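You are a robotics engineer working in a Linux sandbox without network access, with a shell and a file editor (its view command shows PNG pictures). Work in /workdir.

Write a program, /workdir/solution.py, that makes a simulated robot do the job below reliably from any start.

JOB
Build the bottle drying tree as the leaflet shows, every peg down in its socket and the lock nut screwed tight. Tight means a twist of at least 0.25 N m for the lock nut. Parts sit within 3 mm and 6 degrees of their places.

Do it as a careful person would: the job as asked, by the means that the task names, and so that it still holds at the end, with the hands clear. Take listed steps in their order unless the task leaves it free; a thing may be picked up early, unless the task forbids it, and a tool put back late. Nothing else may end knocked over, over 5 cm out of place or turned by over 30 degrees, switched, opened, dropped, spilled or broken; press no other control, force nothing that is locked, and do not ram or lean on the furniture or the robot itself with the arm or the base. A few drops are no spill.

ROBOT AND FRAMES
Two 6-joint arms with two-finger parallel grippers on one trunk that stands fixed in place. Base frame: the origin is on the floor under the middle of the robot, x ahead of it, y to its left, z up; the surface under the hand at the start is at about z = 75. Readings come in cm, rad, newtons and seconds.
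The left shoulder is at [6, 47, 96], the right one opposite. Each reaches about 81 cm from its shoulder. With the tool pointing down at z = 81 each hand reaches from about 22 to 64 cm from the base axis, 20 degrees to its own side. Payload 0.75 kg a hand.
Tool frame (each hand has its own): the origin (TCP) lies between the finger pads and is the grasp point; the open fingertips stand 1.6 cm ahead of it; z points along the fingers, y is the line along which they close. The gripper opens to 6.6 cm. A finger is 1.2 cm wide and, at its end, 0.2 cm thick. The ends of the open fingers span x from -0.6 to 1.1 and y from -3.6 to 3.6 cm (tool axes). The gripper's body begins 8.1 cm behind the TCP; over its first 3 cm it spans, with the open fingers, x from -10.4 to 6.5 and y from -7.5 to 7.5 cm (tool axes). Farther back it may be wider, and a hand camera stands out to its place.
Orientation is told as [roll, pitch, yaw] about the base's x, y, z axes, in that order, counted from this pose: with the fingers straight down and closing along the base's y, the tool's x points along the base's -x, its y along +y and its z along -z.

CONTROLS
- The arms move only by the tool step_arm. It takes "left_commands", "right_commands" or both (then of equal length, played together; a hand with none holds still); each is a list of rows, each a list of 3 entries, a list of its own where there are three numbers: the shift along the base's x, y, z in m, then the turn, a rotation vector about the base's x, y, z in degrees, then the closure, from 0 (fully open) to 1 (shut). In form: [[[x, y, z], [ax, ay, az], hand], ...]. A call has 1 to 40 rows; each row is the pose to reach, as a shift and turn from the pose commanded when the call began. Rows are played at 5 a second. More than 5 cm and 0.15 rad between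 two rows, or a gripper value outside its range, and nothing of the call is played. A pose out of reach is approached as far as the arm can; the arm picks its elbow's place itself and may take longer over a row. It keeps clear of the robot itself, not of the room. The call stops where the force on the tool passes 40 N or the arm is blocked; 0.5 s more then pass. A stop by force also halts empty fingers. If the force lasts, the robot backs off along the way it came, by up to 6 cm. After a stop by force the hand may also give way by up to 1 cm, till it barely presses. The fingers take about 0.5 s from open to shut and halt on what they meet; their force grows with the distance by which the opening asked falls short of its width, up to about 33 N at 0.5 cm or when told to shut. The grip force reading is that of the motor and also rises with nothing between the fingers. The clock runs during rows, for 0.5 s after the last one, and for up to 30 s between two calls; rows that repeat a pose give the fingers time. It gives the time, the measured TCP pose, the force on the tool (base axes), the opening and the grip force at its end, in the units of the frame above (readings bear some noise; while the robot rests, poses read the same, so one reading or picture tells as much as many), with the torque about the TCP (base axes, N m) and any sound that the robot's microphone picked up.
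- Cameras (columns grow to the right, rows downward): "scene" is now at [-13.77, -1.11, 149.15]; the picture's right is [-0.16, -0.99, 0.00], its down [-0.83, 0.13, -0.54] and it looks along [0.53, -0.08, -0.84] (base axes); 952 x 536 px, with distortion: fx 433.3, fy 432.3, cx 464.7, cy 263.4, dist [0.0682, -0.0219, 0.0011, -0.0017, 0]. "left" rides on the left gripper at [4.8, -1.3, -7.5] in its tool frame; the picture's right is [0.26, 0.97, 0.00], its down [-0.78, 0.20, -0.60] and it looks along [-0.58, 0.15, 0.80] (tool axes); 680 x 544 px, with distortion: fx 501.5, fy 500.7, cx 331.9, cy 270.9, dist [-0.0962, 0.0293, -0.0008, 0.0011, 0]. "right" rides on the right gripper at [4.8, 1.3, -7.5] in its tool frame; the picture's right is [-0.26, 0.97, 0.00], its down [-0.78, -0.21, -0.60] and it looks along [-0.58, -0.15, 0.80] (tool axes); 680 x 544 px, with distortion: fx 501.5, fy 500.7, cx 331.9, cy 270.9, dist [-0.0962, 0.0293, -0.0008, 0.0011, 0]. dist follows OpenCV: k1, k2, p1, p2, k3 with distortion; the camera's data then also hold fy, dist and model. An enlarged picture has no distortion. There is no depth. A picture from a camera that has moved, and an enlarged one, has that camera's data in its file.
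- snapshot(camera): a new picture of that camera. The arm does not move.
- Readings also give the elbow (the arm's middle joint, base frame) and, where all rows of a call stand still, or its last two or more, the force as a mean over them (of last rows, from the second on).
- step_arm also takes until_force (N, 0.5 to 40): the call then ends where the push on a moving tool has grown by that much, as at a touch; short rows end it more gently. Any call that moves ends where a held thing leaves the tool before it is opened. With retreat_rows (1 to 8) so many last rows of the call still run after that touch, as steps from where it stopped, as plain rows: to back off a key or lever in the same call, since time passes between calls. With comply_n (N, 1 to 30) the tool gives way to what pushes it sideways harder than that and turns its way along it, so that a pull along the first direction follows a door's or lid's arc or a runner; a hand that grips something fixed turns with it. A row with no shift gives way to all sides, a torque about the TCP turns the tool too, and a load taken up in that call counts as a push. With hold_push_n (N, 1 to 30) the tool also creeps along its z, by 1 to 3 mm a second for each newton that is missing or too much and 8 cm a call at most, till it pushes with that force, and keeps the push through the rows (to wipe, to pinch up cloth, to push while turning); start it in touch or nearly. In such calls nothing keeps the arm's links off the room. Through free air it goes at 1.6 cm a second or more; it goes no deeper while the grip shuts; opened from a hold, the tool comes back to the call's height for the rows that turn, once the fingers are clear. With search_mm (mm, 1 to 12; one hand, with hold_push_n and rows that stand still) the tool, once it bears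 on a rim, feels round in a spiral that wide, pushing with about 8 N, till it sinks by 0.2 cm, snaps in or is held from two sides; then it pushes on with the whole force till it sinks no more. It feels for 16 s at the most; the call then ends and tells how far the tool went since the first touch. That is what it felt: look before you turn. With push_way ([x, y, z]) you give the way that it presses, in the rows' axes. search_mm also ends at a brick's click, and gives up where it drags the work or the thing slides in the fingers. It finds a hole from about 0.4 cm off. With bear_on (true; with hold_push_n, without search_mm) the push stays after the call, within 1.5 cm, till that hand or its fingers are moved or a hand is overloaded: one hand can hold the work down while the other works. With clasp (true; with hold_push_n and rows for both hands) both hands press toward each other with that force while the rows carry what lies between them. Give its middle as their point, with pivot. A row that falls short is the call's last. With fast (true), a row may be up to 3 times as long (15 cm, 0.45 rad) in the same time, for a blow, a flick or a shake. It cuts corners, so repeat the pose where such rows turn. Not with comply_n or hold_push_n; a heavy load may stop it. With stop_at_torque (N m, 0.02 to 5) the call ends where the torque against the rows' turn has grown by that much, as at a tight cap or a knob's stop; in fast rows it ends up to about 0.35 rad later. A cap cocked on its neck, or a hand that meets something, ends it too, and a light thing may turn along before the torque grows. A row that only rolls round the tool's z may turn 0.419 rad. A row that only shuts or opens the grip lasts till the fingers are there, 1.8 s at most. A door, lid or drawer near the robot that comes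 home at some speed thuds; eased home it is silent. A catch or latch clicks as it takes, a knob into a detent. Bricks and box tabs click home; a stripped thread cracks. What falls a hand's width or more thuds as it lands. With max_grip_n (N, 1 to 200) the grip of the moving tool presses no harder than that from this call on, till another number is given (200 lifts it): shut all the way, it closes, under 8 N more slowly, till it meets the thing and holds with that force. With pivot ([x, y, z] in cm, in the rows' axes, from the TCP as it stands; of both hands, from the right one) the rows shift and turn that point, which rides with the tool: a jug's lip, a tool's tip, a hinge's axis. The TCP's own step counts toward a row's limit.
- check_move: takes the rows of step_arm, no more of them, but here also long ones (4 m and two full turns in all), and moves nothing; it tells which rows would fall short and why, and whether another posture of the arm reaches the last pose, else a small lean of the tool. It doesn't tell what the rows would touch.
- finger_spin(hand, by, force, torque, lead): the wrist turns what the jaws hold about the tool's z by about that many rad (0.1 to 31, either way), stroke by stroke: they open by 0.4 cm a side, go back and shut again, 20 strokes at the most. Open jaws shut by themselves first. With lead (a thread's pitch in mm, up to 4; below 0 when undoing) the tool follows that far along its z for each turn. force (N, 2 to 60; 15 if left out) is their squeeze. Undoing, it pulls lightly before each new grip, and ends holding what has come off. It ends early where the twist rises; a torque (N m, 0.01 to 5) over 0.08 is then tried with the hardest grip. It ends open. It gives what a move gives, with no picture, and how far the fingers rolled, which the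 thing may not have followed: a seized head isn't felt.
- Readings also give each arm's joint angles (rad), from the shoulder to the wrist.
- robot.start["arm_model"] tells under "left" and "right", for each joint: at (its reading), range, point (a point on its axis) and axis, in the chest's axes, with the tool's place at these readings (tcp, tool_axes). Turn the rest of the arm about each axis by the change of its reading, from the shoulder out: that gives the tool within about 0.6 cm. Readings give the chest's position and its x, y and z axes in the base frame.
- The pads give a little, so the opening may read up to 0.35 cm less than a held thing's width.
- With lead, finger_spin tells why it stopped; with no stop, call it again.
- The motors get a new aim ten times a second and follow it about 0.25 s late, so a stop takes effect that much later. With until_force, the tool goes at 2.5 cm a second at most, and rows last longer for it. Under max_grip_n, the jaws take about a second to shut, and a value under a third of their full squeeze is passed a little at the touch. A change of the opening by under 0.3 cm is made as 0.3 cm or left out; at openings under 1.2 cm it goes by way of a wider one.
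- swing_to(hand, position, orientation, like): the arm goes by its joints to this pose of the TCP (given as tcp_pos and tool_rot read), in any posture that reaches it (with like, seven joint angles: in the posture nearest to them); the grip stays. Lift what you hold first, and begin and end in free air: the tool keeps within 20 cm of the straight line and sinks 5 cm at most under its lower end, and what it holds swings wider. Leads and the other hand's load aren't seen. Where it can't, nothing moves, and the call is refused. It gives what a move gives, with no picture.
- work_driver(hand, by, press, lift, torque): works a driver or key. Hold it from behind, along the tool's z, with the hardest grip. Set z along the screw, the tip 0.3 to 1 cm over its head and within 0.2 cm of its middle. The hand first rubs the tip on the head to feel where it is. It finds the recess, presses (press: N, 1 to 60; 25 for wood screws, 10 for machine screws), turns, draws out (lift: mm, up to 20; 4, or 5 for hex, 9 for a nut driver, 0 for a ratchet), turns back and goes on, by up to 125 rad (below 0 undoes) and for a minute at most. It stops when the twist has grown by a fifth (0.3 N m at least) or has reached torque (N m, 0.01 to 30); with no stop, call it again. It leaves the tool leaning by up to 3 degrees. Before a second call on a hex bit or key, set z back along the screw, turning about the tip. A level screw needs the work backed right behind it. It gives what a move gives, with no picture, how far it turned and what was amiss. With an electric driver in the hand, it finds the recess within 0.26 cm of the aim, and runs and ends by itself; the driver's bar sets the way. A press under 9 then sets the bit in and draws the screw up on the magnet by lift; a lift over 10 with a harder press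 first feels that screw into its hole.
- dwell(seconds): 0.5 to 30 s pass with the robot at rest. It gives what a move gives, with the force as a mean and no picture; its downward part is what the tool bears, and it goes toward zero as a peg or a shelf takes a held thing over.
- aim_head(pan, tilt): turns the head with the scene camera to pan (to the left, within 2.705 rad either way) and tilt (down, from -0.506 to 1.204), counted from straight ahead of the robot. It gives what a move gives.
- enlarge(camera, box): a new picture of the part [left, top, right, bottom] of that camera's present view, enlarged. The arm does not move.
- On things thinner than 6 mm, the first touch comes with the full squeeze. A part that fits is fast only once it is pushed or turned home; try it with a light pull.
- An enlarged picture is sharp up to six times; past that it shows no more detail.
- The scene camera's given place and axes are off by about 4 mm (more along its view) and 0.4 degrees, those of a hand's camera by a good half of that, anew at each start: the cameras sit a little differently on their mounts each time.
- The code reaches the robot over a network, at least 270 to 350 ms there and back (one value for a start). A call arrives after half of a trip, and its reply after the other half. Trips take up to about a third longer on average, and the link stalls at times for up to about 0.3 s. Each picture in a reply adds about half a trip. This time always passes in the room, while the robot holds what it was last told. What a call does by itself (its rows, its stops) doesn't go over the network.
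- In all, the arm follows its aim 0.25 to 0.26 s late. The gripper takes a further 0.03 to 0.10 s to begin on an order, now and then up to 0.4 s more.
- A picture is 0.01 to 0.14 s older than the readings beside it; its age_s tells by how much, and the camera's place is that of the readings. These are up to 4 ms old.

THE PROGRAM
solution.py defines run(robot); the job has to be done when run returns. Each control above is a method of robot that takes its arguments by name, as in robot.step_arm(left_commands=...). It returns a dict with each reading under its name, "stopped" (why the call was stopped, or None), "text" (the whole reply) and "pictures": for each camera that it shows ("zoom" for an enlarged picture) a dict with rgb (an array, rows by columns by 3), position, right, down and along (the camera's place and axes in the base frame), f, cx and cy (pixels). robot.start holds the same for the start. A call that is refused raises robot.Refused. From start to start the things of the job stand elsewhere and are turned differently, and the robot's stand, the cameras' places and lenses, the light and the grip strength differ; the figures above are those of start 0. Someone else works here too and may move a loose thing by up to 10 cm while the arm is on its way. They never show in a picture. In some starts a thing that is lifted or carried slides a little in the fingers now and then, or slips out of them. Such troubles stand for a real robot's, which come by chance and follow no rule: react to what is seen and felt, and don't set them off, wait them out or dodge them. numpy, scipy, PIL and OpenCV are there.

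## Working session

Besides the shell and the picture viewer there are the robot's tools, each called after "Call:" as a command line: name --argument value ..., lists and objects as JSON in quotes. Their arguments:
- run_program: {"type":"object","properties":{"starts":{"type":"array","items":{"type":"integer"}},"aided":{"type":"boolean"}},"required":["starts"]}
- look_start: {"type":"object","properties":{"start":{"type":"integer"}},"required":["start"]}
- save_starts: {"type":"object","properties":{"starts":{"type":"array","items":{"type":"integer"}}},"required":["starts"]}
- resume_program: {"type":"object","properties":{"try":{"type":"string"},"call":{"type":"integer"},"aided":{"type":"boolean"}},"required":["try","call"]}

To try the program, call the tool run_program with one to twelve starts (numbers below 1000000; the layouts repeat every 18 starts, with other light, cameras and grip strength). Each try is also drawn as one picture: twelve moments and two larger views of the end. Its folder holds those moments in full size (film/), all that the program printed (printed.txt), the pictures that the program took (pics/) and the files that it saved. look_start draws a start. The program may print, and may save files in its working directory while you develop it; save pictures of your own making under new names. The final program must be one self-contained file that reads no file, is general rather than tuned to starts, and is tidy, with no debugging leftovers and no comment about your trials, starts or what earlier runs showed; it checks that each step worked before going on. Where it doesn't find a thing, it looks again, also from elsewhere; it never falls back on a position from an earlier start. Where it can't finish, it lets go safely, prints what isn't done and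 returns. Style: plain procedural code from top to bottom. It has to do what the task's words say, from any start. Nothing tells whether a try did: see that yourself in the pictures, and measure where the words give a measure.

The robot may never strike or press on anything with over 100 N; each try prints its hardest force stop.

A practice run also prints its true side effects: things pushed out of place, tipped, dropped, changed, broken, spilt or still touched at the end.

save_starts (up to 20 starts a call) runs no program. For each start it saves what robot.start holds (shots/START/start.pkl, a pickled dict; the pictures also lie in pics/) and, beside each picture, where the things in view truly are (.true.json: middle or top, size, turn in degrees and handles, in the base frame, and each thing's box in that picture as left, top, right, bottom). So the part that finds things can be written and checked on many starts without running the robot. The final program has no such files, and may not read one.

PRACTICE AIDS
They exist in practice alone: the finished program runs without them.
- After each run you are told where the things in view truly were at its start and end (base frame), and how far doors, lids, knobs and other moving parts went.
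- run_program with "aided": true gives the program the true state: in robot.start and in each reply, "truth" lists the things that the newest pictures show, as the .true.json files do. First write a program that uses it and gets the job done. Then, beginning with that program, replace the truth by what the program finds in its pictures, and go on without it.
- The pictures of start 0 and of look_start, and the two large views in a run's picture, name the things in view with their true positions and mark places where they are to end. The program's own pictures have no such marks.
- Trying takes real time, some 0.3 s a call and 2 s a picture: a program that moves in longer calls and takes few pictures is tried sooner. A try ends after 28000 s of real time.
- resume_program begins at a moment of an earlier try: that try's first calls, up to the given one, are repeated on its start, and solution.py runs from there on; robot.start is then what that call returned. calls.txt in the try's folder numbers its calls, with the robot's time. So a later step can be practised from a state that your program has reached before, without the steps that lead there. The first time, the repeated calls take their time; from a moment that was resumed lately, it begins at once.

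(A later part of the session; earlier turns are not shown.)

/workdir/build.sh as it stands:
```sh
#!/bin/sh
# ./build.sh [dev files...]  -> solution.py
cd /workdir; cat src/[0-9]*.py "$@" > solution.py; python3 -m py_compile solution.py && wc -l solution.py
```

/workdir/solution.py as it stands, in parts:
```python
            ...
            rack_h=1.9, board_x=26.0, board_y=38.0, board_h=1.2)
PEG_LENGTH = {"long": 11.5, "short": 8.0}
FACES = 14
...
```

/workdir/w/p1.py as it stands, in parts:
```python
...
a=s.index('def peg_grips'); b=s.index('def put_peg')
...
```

```bash
cd /workdir; for s in 55 57 60 61 63 64; do echo == $s; grep -E "DROP|REPLY|TROUBLE|HUNT|PLAN_PEG|SEAT_PEG|LOOK_AT_HELD (long|short)" runs/030_start$s/log.txt | sed -E 's/(HUNT missing \[[^]]*\]).*\| /\1 /; s/base 0\.[0-9]+.*leaflet [^]]*\]//; s/(ring|red|green|long rack|short rack) [0-9.]+ \[[^]]*\]//g; s/\[".*joints allow[^"]*", //; s/  +/ /g' | cut -c1-150; done
```

```text
== 55
[ 6 38] HUNT missing [] nut 0.81 [31.3 11.2] cpu 7.8
[ 239 423] PLAN_PEG long [48.77 29.97 76.14] az -22 tilt 0 pads [ 0. 0. 10.3] cpu 0.3
[ 259 451] DROP long [ 50.35 23.6 100.91]
[ 259 454] REPLY None 'heard: thud, thud']
[ 269 466] TROUBLE Trouble('the long peg has slipped out of the fingers')
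[ 378 620] HUNT missing ['long'] nut 0.83 [31. 12.5] cpu 5.7
[ 384 629] PLAN_PEG long [48.56 25.69 76.14] az -27 tilt 0 pads [ 0. 0. 10.3] cpu 0.4
[ 388 640] TROUBLE Trouble('the long peg is not where it was')
[ 496 774] HUNT missing ['long'] nut 0.82 [31. 12.5] cpu 6.3
[ 503 782] PLAN_PEG long [48.16 25.89 76.14] az -27 tilt 0 pads [ 0. 0. 10.3] cpu 0.3
[ 523 814] LOOK_AT_HELD long 0.79 pads [ 0.04 0.01 10.39 154.24 3.43] rel [ -4.65 0.09 8.68 -35.47 -0.16 34.83] cpu 0.8
[ 528 824] LOOK_AT_HELD long 0.88 pads [ 0.04 0.01 10.39 154.3 3.42] rel [ -4.61 0.14 7.56 -32.84 -0.2 35.26] cpu 0.8
[ 535 841] LOOK_AT_HELD long 0.83 pads [ 0.05 0.01 10.42 154.27 3.37] rel [ -3.26 -0.01 5.79 -33.01 -0.25 35.06] cpu 0.7
[ 543 859] SEAT_PEG 0.93 [-0.03 -0. -2.39 2.56 0.04 30.03] base [46.5 -5.91 76.25] -62.4 cpu 0.8
[ 602 971] PLAN_PEG short [39.1 16.85 76.16] az -42 tilt 0 pads [0. 0. 6.8] cpu 0.2
[ 618 987] DROP short [42.94 0.38 84.46]
[ 624 992] TROUBLE Trouble('the short peg has slipped out of the fingers')
[ 672 1046] HUNT missing [] nut 0.82 [30.9 12.5] long 0.66 [ 59.3 -17.2] short 0.94 [40.9 3.8] cpu 5.6
[ 676 1049] PLAN_PEG short [40.92 3.82 76.72] az 121 tilt 70 pads [-0.75 0. 6.77] cpu 0.4
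[ 703 1082] LOOK_AT_HELD short 0.86 pads [-0.74 0. 6.86 1.46 69.49] rel [ -0.11 -5.12 8.29 0.77 -32.65 -11.66] cpu 0.7
[ 710 1097] LOOK_AT_HELD short 0.93 pads [-0.75 -0. 6.85 1.29 69.49] rel [ 0.08 -4.57 7.59 -0.27 -33.22 -12.39] cpu 0.7
[ 717 1110] LOOK_AT_HELD short 0.94 pads [-0.76 -0.01 6.85 1.29 69.13] rel [ -0.06 -3.34 5.81 0.28 -32.89 -12.16] cpu 0.7
[ 725 1127] SEAT_PEG 0.92 [ -0.03 -0. -2.43 2.22 -0.22 -15. ] base [46.46 -8.21 76.24] -149.2 cpu 0.6
== 57
[ 5 35] HUNT missing [] nut 0.83 [28.8 9. ] cpu 7.7
[ 268 439] PLAN_PEG long [48.83 14.88 76.07] az -37 tilt 0 pads [ 0. 0. 10.3] cpu 0.4
[ 293 476] DROP long [46.5 -4.15 94.09]
[ 293 478] REPLY None 'heard: thud, thud']
[ 295 481] REPLY None 'heard: thud']
[ 301 486] TROUBLE Trouble('the long peg has slipped out of the fingers')
[ 421 661] HUNT missing ['nut'] long 0.88 [32.6 -0. ] cpu 17.8
[ 428 668] PLAN_PEG long [26.59 9.74 76.52] az -58 tilt 70 pads [-0.56 -0. 7.57] cpu 0.4
[ 457 708] LOOK_AT_HELD long 0.85 pads [-0.8 0. 7.77 1.28 71.39] rel [ -4.97 0.07 8.36 -32.07 0.83 -40.12] cpu 0.6
[ 464 719] LOOK_AT_HELD long 0.88 pads [-0.8 0. 7.77 0.99 71.49] rel [ -4.58 0.01 7.75 -32.96 0.37 -39.37] cpu 0.7
[ 471 733] LOOK_AT_HELD long 0.83 pads [-0.78 0. 7.78 0.78 71.62] rel [ -3.36 0.04 5.79 -33.12 0.59 -39.16] cpu 0.6
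[ 479 751] SEAT_PEG 0.75 [ -0.03 -0.01 -2.44 2.8 -0.13 -44.97] base [ 47.17 -12.13 76.2 ] -50.2 cpu 0.7
[ 543 860] PLAN_PEG short [39.08 19.35 76.15] az -40 tilt 0 pads [0. 0. 6.8] cpu 0.2
[ 561 892] DROP short [42.88 12.25 88.39]
[ 561 895] REPLY None 'heard: thud']
[ 568 902] TROUBLE Trouble('the short peg has slipped out of the fingers')
[ 686 1030] HUNT missing ['nut'] short 0.74 [46.4 13.9] cpu 16.0
[ 693 1036] PLAN_PEG short [46.42 13.88 76.67] az 107 tilt 50 pads [-0.46 0. 6.89] cpu 0.7
[ 725 1071] LOOK_AT_HELD short 0.75 pads [-0.43 -0. 7.01 -0.12 49.67] rel [ -0.86 -5.19 7.8 1.82 -31.05 -41.17] cpu 0.6
[ 732 1082] LOOK_AT_HELD short 0.76 pads [-0.45 -0. 7.01 -0.27 50.22] rel [ 0.04 -4.51 8.09 0.62 -31.69 -41.13] cpu 0.7
[ 741 1098] LOOK_AT_HELD short 0.80 pads [-0.49 -0.01 7.01 -0.34 50.17] rel [ -0.09 -3.2 5.87 -0.29 -32.9 -39.69] cpu 0.6
[ 748 1113] SEAT_PEG 0.85 [ -0. -0.01 -2.46 2.64 -1.12 -45. ] base [46.74 -9.75 76.22] -137.0 cpu 0.8
== 60
[ 5 38] HUNT missing [] nut 0.81 [39.5 4. ] cpu 8.0
[ 246 426] PLAN_PEG long [59.28 29.03 76.12] az -19 tilt 5 pads [ 0. 0. 10.3] cpu 0.3
[ 262 446] DROP long [59.44 29.14 79.53]
[ 277 463] TROUBLE Trouble('the long peg has slipped out of the fingers')
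[ 297 490] HUNT missing [] nut 0.82 [40.4 4.3] cpu 2.3
[ 307 497] PLAN_PEG long [59.24 29.05 76.1 ] az -19 tilt 5 pads [ 0. 0. 10.3] cpu 0.3
[ 338 549] LOOK_AT_HELD long 0.93 pads [ -0.06 -0. 10.31 161.13 5.02] rel [ -5.24 0.11 8.08 -32.78 -0.75 -24.77] cpu 0.7
[ 346 563] LOOK_AT_HELD long 0.95 pads [ -0.07 0. 10.32 161.17 4.84] rel [ -4.55 -0.21 7.43 -32.95 0.1 -25.09] cpu 0.6
[ 355 584] LOOK_AT_HELD long 0.95 pads [ -0.04 0. 10.37 160.91 5.14] rel [ -3.37 -0.02 5.82 -33.34 -0.34 -24.93] cpu 0.7
[ 364 602] SEAT_PEG 0.97 [ -0.03 0.01 -2.36 1.94 -0.3 -29.99] base [55.88 -6.15 76.19] -43.1 cpu 0.7
[ 424 711] PLAN_PEG short [49.8 29.01 76.08] az -22 tilt 0 pads [0. 0. 6.8] cpu 0.2
[ 441 733] DROP short [53.28 10.59 87.95]
[ 441 737] REPLY None 'heard: thud']
[ 449 746] TROUBLE Trouble('the short peg has slipped out of the fingers')
[ 466 773] HUNT missing [] nut 0.81 [40.4 4.4] short 0.92 [50.2 11.7] cpu 2.4
[ 476 781] PLAN_PEG short [50.21 11.66 76.58] az 162 tilt 70 pads [-0.56 0. 6.71] cpu 0.5
[ 510 826] LOOK_AT_HELD short 0.91 pads [-0.66 0.01 6.71 2.7 69.15] rel [ 0.17 -5.09 8.66 -0.52 -34.24 12.08] cpu 0.7
[ 518 841] LOOK_AT_HELD short 0.85 pads [-0.67 0.01 6.7 2.54 69.25] rel [ -0.03 -4.61 7.65 0.28 -33.02 13.01] cpu 0.7
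[ 527 859] LOOK_AT_HELD short 0.85 pads [-0.67 0. 6.71 2.48 68.98] rel [ 0.17 -3.41 5.96 0.07 -32.93 13.57] cpu 0.6
[ 536 887] SEAT_PEG 0.95 [-0.02 0. -2.42 1.9 0.35 15. ] base [54.44 -7.98 76.23] -121.9 cpu 0.6
== 61
[ 7 28] HUNT missing [] nut 0.79 [29.2 3.8] cpu 6.4
[ 269 434] PLAN_PEG long [49.16 29.23 76.17] az -22 tilt 0 pads [ 0. 0. 10.3] cpu 0.4
[ 287 457] DROP long [ 51.56 22.02 101.29]
[ 287 460] REPLY None 'heard: thud, thud']
[ 298 469] TROUBLE Trouble('the long peg has slipped out of the fingers')
[ 313 494] HUNT missing [] nut 0.79 [29.6 3.3] long 0.87 [48.2 28.2] cpu 2.8
[ 323 503] PLAN_PEG long [49.2 24.84 76.14] az -27 tilt 0 pads [ 0. 0. 10.3] cpu 0.5
[ 353 552] LOOK_AT_HELD long 0.84 pads [ -0.06 0.01 10.47 152.48 0.59] rel [ -5.15 -0. 8.5 -32.7 -0.35 35.1 ] cpu 0.7
[ 356 560] LOOK_AT_HELD long 0.86 pads [ -0.07 0.01 10.45 152.49 0.56] rel [ -4.62 0.05 7.65 -32.97 -0.15 35.27] cpu 0.8
[ 366 581] LOOK_AT_HELD long 0.90 pads [ -0.08 0.02 10.45 152.55 0.49] rel [ -3.31 0.04 5.94 -33.13 0.63 34.53] cpu 0.7
[ 374 603] SEAT_PEG 0.91 [-0.02 -0. -2.47 2.51 -0.38 30.02] base [47.51 -7.55 76.22] -51.4 cpu 0.8
[ 439 717] PLAN_PEG short [39.71 20.35 76.13] az -38 tilt 0 pads [0. 0. 6.8] cpu 0.3
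[ 456 740] DROP short [43.49 -0.92 86.87]
[ 456 743] REPLY None 'heard: thud']
[ 463 749] TROUBLE Trouble('the short peg has slipped out of the fingers')
[ 478 791] HUNT missing [] nut 0.80 [29.7 3.3] long 0.82 [48.2 28. ] short 0.92 [37.4 4.3] cpu 4.7
[ 495 799] PLAN_PEG short [37.42 4.3 77.03] az 137 tilt 70 pads [-0.56 -0. 6.71] cpu 0.4
[ 535 859] LOOK_AT_HELD short 0.67 pads [-0.5 0.01 6.83 0.45 69.59] rel [ 0.05 -5.02 8.17 0.17 -33.15 35.52] cpu 0.6
[ 542 873] LOOK_AT_HELD short 0.68 pads [-0.48 0.02 6.84 0.69 69.47] rel [ -0.1 -4.57 7.6 -0.07 -33.03 35.58] cpu 0.7
[ 551 892] LOOK_AT_HELD short 0.69 pads [-0.47 0.02 6.84 0.89 68.95] rel [ -0.01 -3.36 6.09 0.45 -33.13 35.66] cpu 0.6
[ 560 910] SEAT_PEG 0.72 [-0.02 0.02 -2.43 2.31 -0.06 30.02] base [46.65 -9.1 76.22] -135.2 cpu 0.6
== 63
[ 6 26] HUNT missing [] nut 0.80 [29. 16.] cpu 6.2
[ 260 425] PLAN_PEG long [49.08 34.26 76.08] az -16 tilt 0 pads [ 0. 0. 10.3] cpu 0.3
[ 284 453] DROP long [46.82 7.21 91.99]
[ 284 455] REPLY None 'heard: thud']
[ 291 460] TROUBLE Trouble('the long peg has slipped out of the fingers')
[ 306 481] HUNT missing [] nut 0.78 [29. 16.1] long 0.94 [41.8 12.4] cpu 2.7
[ 317 490] PLAN_PEG long [33.88 20.76 76.81] az -46 tilt 70 pads [-0.38 0. 8.82] cpu 0.5
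[ 352 544] LOOK_AT_HELD long 0.88 pads [-0.43 0.02 8.96 -0.22 69.98] rel [ -5.11 0.05 8.07 -33.1 -0.25 0.53] cpu 0.8
[ 360 557] LOOK_AT_HELD long 0.81 pads [-0.43 0.02 8.96 0.12 69.92] rel [ -4.66 -0.03 7.63 -32.77 -0.26 0.59] cpu 0.7
[ 368 576] LOOK_AT_HELD long 0.80 pads [-0.43 0.02 8.96 0.25 70.03] rel [ -3.34 -0.03 5.73 -32.89 -0.3 0.88] cpu 0.8
[ 377 597] SEAT_PEG 0.88 [-0.02 -0.01 -2.4 2.36 0.12 0. ] base [46.87 -2.06 76.16] -54.3 cpu 0.7
[ 441 710] PLAN_PEG short [39.69 21.13 76.11] az -38 tilt 0 pads [0. 0. 6.8] cpu 0.2
[ 458 734] DROP short [41.23 15.47 81.27]
[ 469 746] TROUBLE Trouble('the short peg has slipped out of the fingers')
[ 484 787] HUNT missing [] nut 0.76 [29.1 16.1] short 0.90 [32.5 3.7] cpu 4.7
[ 501 794] PLAN_PEG short [39.66 29.92 76.09] az -27 tilt 0 pads [0. 0. 6.8] cpu 0.3
[ 524 827] LOOK_AT_HELD short 0.80 pads [ -0.04 0.01 6.91 152.68 0.66] rel [ -0.03 -5.03 8.38 0.95 -32.65 35.84] cpu 0.8
[ 531 843] LOOK_AT_HELD short 0.83 pads [ -0.08 0.03 6.86 152.58 0.52] rel [ -0.06 -4.64 7.61 0.4 -32.97 36.31] cpu 0.9
[ 538 861] LOOK_AT_HELD short 0.83 pads [ -0.07 0.02 6.88 152.62 0.49] rel [ 0. -3.39 5.86 0.75 -32.93 36.84] cpu 0.7
[ 546 884] SEAT_PEG 0.97 [-0. -0. -2.34 2.63 -0.7 30.02] base [46.4 -4.51 76.19] -149.8 cpu 0.9
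== 64
[ 5 39] HUNT missing [] nut 0.86 [33.2 14. ] cpu 7.9
[ 87 138] TROUBLE Trouble('the spacer ring is not where it was')
[ 100 157] HUNT missing [] nut 0.86 [32.6 13.5] cpu 2.1
[ 139 196] DROP ring [ 29.83 -17.22 88.5 ]
[ 139 198] REPLY None 'heard: thud']
[ 145 202] TROUBLE Trouble('the spacer ring has slipped out of the fingers')
[ 164 233] HUNT missing [] nut 0.87 [32.6 13.5] cpu 2.0
[ 347 552] PLAN_PEG long [48.63 28.65 76.06] az -23 tilt 0 pads [ 0. 0. 10.3] cpu 0.3
[ 373 589] DROP long [44.2 -3.53 84.73]
[ 378 598] TROUBLE Trouble('the long peg has slipped out of the fingers')
[ 476 729] HUNT missing [] nut 0.85 [32.5 13.4] long 0.88 [43.5 -3.4] cpu 4.8
[ 483 735] PLAN_PEG long [43.53 -3.39 76.91] az 114 tilt 70 pads [-0.38 -0. 10.14] cpu 0.5
[ 512 777] LOOK_AT_HELD long 0.53 pads [-0.48 0.06 10.14 17.22 74.41] rel [ -5.19 -0.77 8.27 -31.11 4.65 -9.97] cpu 1.1
[ 519 792] LOOK_AT_HELD long 0.60 pads [-0.44 0.1 10.08 16.1 76.42] rel [ -4.49 -0.47 7.69 -33.46 1.79 0.05] cpu 0.8
[ 525 802] LOOK_AT_HELD long 0.58 pads [-0.42 0.11 10.05 15.71 76.82] rel [ -3.26 -0.02 5.78 -33.04 0.15 0.05] cpu 0.7
[ 528 809] REPLY None 'heard: thud']
[ 532 816] TROUBLE Trouble('the peg is not seen in its socket')
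[ 646 963] HUNT missing ['long'] nut 0.86 [32.5 13.4] cpu 5.7
[ 653 967] PLAN_PEG long [48.57 24.3 75.96] az -28 tilt 0 pads [ 0. 0. 10.3] cpu 0.3
[ 674 989] LOOK_AT_HELD long 0.90 pads [ 0.01 0.03 10.49 -27.29 0.35] rel [ -4.9 0.04 8.45 -32.96 -0.12 34.86] cpu 0.7
[ 682 998] LOOK_AT_HELD long 0.87 pads [ 0.01 0.03 10.49 -27.28 0.35] rel [ -4.57 0.08 7.67 -32.9 -0.26 34.98] cpu 0.7
[ 691 1021] LOOK_AT_HELD long 0.81 pads [ -0.03 0.06 11.3 -27.08 9.76] rel [ -3.64 -0.01 5.7 -26.57 0.12 32.89] cpu 3.1
[ 704 1040] SEAT_PEG 0.83 [-0.02 -0.02 -2.5 2.37 -0.5 30.02] base [46.63 -8.12 76.06] -62.6 cpu 0.7
[ 761 1131] PLAN_PEG short [38.93 19.97 75.95] az -39 tilt 0 pads [0. 0. 6.8] cpu 0.2
[ 782 1166] LOOK_AT_HELD short 0.86 pads [ -0. -0.04 6.85 140.75 0.7 ] rel [ -0.16 -5.02 8.45 0.31 -33.35 -37.83] cpu 0.7
[ 789 1180] LOOK_AT_HELD short 0.83 pads [ -0.03 -0.03 6.81 141.02 0.09] rel [ 0.02 -4.73 7.81 -0.16 -32.51 -39.57] cpu 0.7
[ 795 1193] LOOK_AT_HELD short 0.82 pads [ -0.03 -0.03 6.79 141.01 0.48] rel [ -0.04 -3.26 5.92 1.04 -33.28 -37.58] cpu 0.7
[ 803 1210] SEAT_PEG 0.94 [ -0.01 -0. -2.42 1.9 0.06 -44.98] base [46.37 -8.66 76.06] -146.5 cpu 0.8
```

View /workdir/runs/030_start57/film.png

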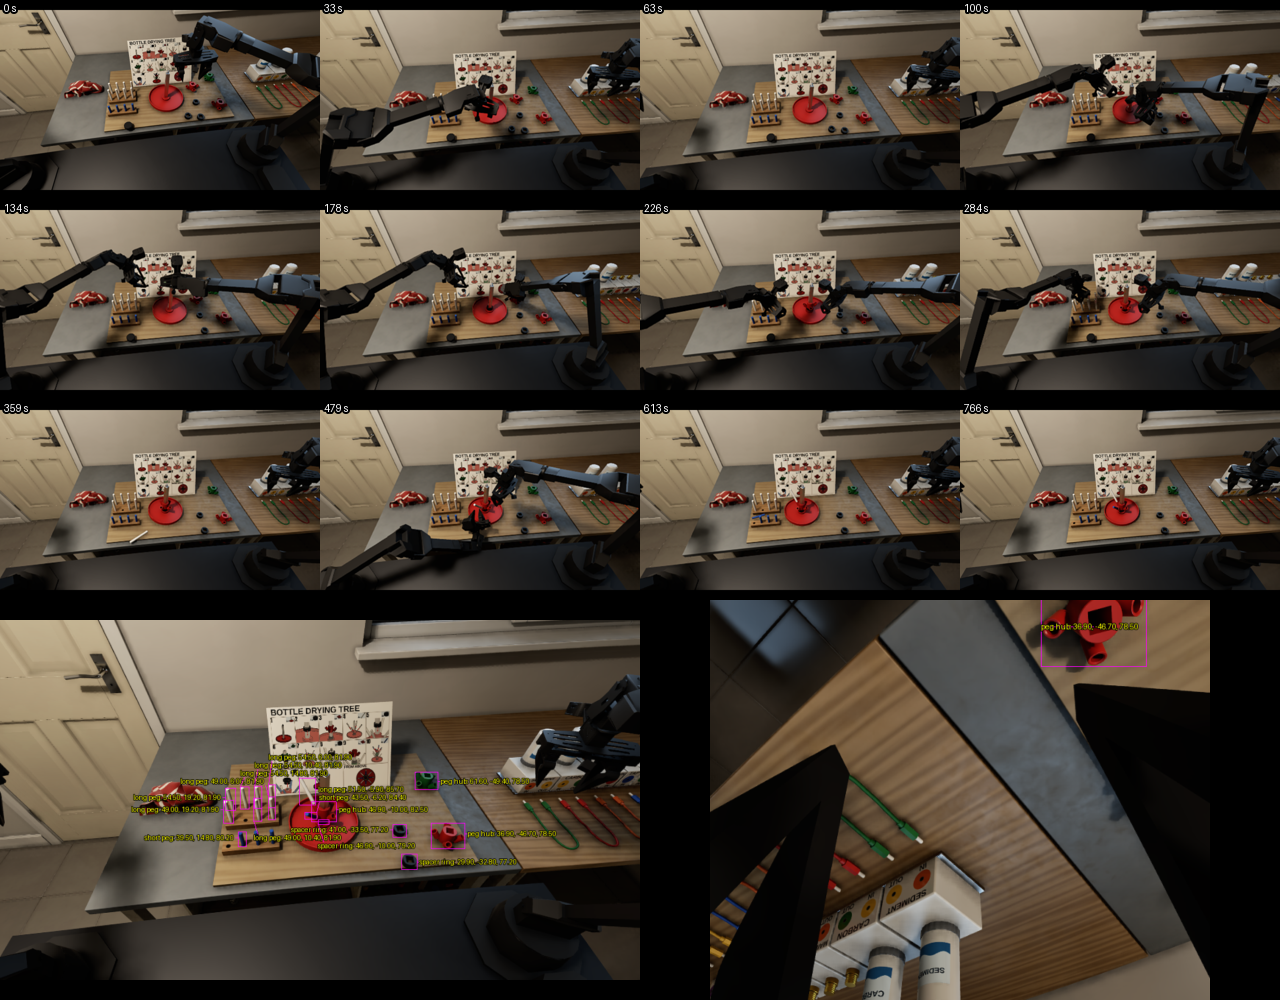

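```bash
cd /workdir; ./build.sh; cat build.sh; python - <<'EOF'
import ast,re,collections
s=open('solution.py').read(); t=ast.parse(s)
names=collections.Counter(n.id for n in ast.walk(t) if isinstance(n,ast.Name) and isinstance(n.ctx,ast.Load))
for n in t.body:
    if isinstance(n,(ast.FunctionDef,ast.ClassDef)) and not names[n.name]: print('unused def',n.name)
    if isinstance(n,ast.Assign):
        for x in ast.walk(n.targets[0]):
            if isinstance(x,ast.Name) and not names[x.id]: print('unused const',x.id)
    if isinstance(n,ast.FunctionDef):
        st={x.id for x in ast.walk(n) if isinstance(x,ast.Name) and isinstance(x.ctx,ast.Store)}|{a.arg for a in n.args.args}
        ld={x.id for x in ast.walk(n) if isinstance(x,ast.Name) and isinstance(x.ctx,ast.Load)}
        if st-ld-{'_'}: print(n.name,'unused',st-ld-{'_'})
for k in re.findall(r'(\w+)=',s[s.index('SIZE = '):s.index('PEG_LENGTH =')]):
    if s.count('"%s"'%k)==0: print('size',k)
L=s.split('\n'); print(len(L),[ (w,sum(len(l)>w for l in L)) for w in (100,110,120,125,130)])
for i,l in enumerate(L):
    if len(l)>120: print(i+1,len(l),l)
EOF
```

```text
2050 solution.py
#!/bin/sh
# ./build.sh [dev files...]  -> solution.py
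cd /workdir; cat src/[0-9]*.py "$@" > solution.py; python3 -m py_compile solution.py && wc -l solution.py
unused def scatter
2051 [(100, 207), (110, 106), (120, 36), (125, 15), (130, 4)]
214 130     return make_shape([loop_edges(loop, step) for loop in loops], [hull(np.vstack(loops))], [np.c_[rim, np.full(len(rim), ball)]])
269 121     return frame(wrist + HAND * axes[:, 2], axes), np.array(ways), np.array([shoulder(hand)] * 2 + [elbow] + [wrist] * 3)
465 126     points = points + (np.abs(radius) * cosine * to_eye + radius * np.sqrt(1 - cosine ** 2) * np.cross(along, to_eye)) / reach
493 128         keep = keep[inner & (thing["shape"]["edges"][keep, 6] == 0) | ~hidden(3 * points[keep] - 2 * eye, eye, view["screens"])]
557 124         points, pixels, normals, depth, length = outline(view, thing["shape"], pose_of(job, thing), shown(job, view, thing))
601 130             pairs = [(view, thing, keep) for view in views for thing in things for keep in [shown(job, view, thing)] if len(keep)]
605 125             terms.append((screws(job, thing) - screws(job, view["camera"]), pixel_pull(view, points, pixels, normals, depth),
657 123 COLOUR = {"base": "red", "ring": "black", "red": "red", "green": "green", "nut": "black", "long": "white", "short": "blue"}
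723 123             "white": (blue > 1.2 * cv2.morphologyEx(blue, cv2.MORPH_OPEN, wide)) & (blue > 0.5 * red) & (blue < 1.3 * red),
724 121             "black": (red < 0.55 * around[..., 0]) & (red < 1.6 * blue) & (np.maximum(green, blue) < 1.6 * red)}[colour])
777 125             cov = doubt([0.3, 0.7, 0.6 + 0.2 * PEG_LENGTH.get(kind, 0)], [4, 3, 6 * (kind not in PEG_LENGTH) + 0.01], middle)
784 122     board, kind, riders = pose_of(job, job["board"]), thing["kind"], [one for one in job["all"] if one["parent"] is thing]
793 135         return [(board @ frame(local, rot(Z * yaw * DEG)) @ middle, doubt([2.5, 3, 0.02], [0.1, 0.1, 3])) for yaw in range(0, 360, 10)]
866 126     return any(norm(point[:2] - pose_of(job, thing)[:2, 3]) < room + (2.5 if thing["kind"] in ("base", "red", "green") else 1)
906 121                 finds.append((*best_of(job, view_of(views, point), thing, job["board"], rests(job, thing, point)), kind))
933 131     ways = [(frame([*stand[:2, 3], BOARD_TOP], rot(Z * yaw * DEG)) @ frame([ahead, 0, 0]), doubt([0.8, 1.5, 0.3], [0.05, 0.05, 2]))
936 130     ways = [(pose_of(job, board) @ frame([6.5, 0, 0], rot(Z * yaw * DEG)), doubt([2, 3, 0.1], [0.1, 2, 3])) for yaw in (-8, 0, 8)]
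957 121     return frame(reply[hand + "_tcp_pos"], Rotation.from_euler("xyz", reply[hand + "_tool_rot"]).as_matrix() @ TOOL_DOWN)
973 124     job = {"robot": robot, "mean": np.zeros(0), "cov": np.zeros((0, 0)), "all": [], "things": [], "arms": {}, "cameras": {},
979 121             "offset": new_slot(job, np.diag((np.array([1, 1, 1, 3, 3, 3]) * DEG) ** 2)), "wobble": new_slot(job, WOBBLE)}
1079 128     glide(job, arm, [joints + give(arm["hand"], joints, force, point) for joints, force in zip(path, forces)], False, **options)
1117 122     return cdist(arm_points(arm["hand"], joints), arm_points(other["hand"], joints_of(job, other))).min() - 2 * ARM_RADIUS
1132 121     return {"hand": arm["hand"], "balls": np.vstack(balls), "load": np.vstack(load), "board": pose_of(job, job["board"])}
1139 124     floor = room["board"][2, 3] - SIZE["board_h"] * (out > 0.4) + np.clip(1.3 * (local[:, 1] - SIZE["board_y"] - 14), 0, 24)
1154 124     gaps = [np.min(corners[:, 2] - floor_under(room, corners)), np.min(cdist(forearm, balls[:, :3]) - balls[:, 3]) - 3, 6.0]
1211 125     """Joint angles along the lowest arc that is clear, leaving and entering tight places straight; None if there is none."""
1236 121     for stops in ([], [frame(18 * Z) @ begin], [rest_pose(room["hand"])], [frame(10 * Z) @ begin, frame(10 * Z) @ goal]):
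1263 122     apart = {id(part) for part in parts if "hand" in part["parent"]} | {id(part) for part in needed if not part["placed"]}
1269 125         if agreement(parts) > max(wanted, enough) and result["surprise"] < 80 and all(one["match"] > sure for one in needed):
1318 125         find_lost(job, [look(job, "scene", place(board, [x, y, 2]), 13) for x in (-19, 0) for y in (-34, -12, 12, 34)], 0.55)
1517 130     balls = [moved(thing["shape"], pose_of(job, thing))["balls"] + [0, 0, 0, 1.5 * thing["placed"] + 0.85 * is_single(job, thing)]
1548 129             goals.append((merit(room, tool, WIDTH["ring"], 3) - 0.3 * (abs(wrist[0]) + abs(wrist[2])) - aside, len(goals), tool))
1650 128     return shifts[np.argmin(np.linalg.norm(feet - WORKPLACE, axis=1) + 3 * (2.5 - gaps).clip(0) + 3 * (overhang + 0.5).clip(0))]
1670 133     check(observe(job, ["right", "scene"], [base, top_hub(job)], on_post(job, 10)[:3, 3], 16), "the base is not seen after its turn")
1776 129     peg["socket"], yaw = index, way_in(job, surroundings(job, arm, [other_arm(job, arm)]), hub, index, grip_of(job, arm, peg))[1]
1802 131         go(job, arm, in_socket(job, hub, index, -PEG_DEPTH - 0.15 - 0.4 * attempt, yaw) @ grip_of(job, arm, peg), 0.25, free=False)
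```

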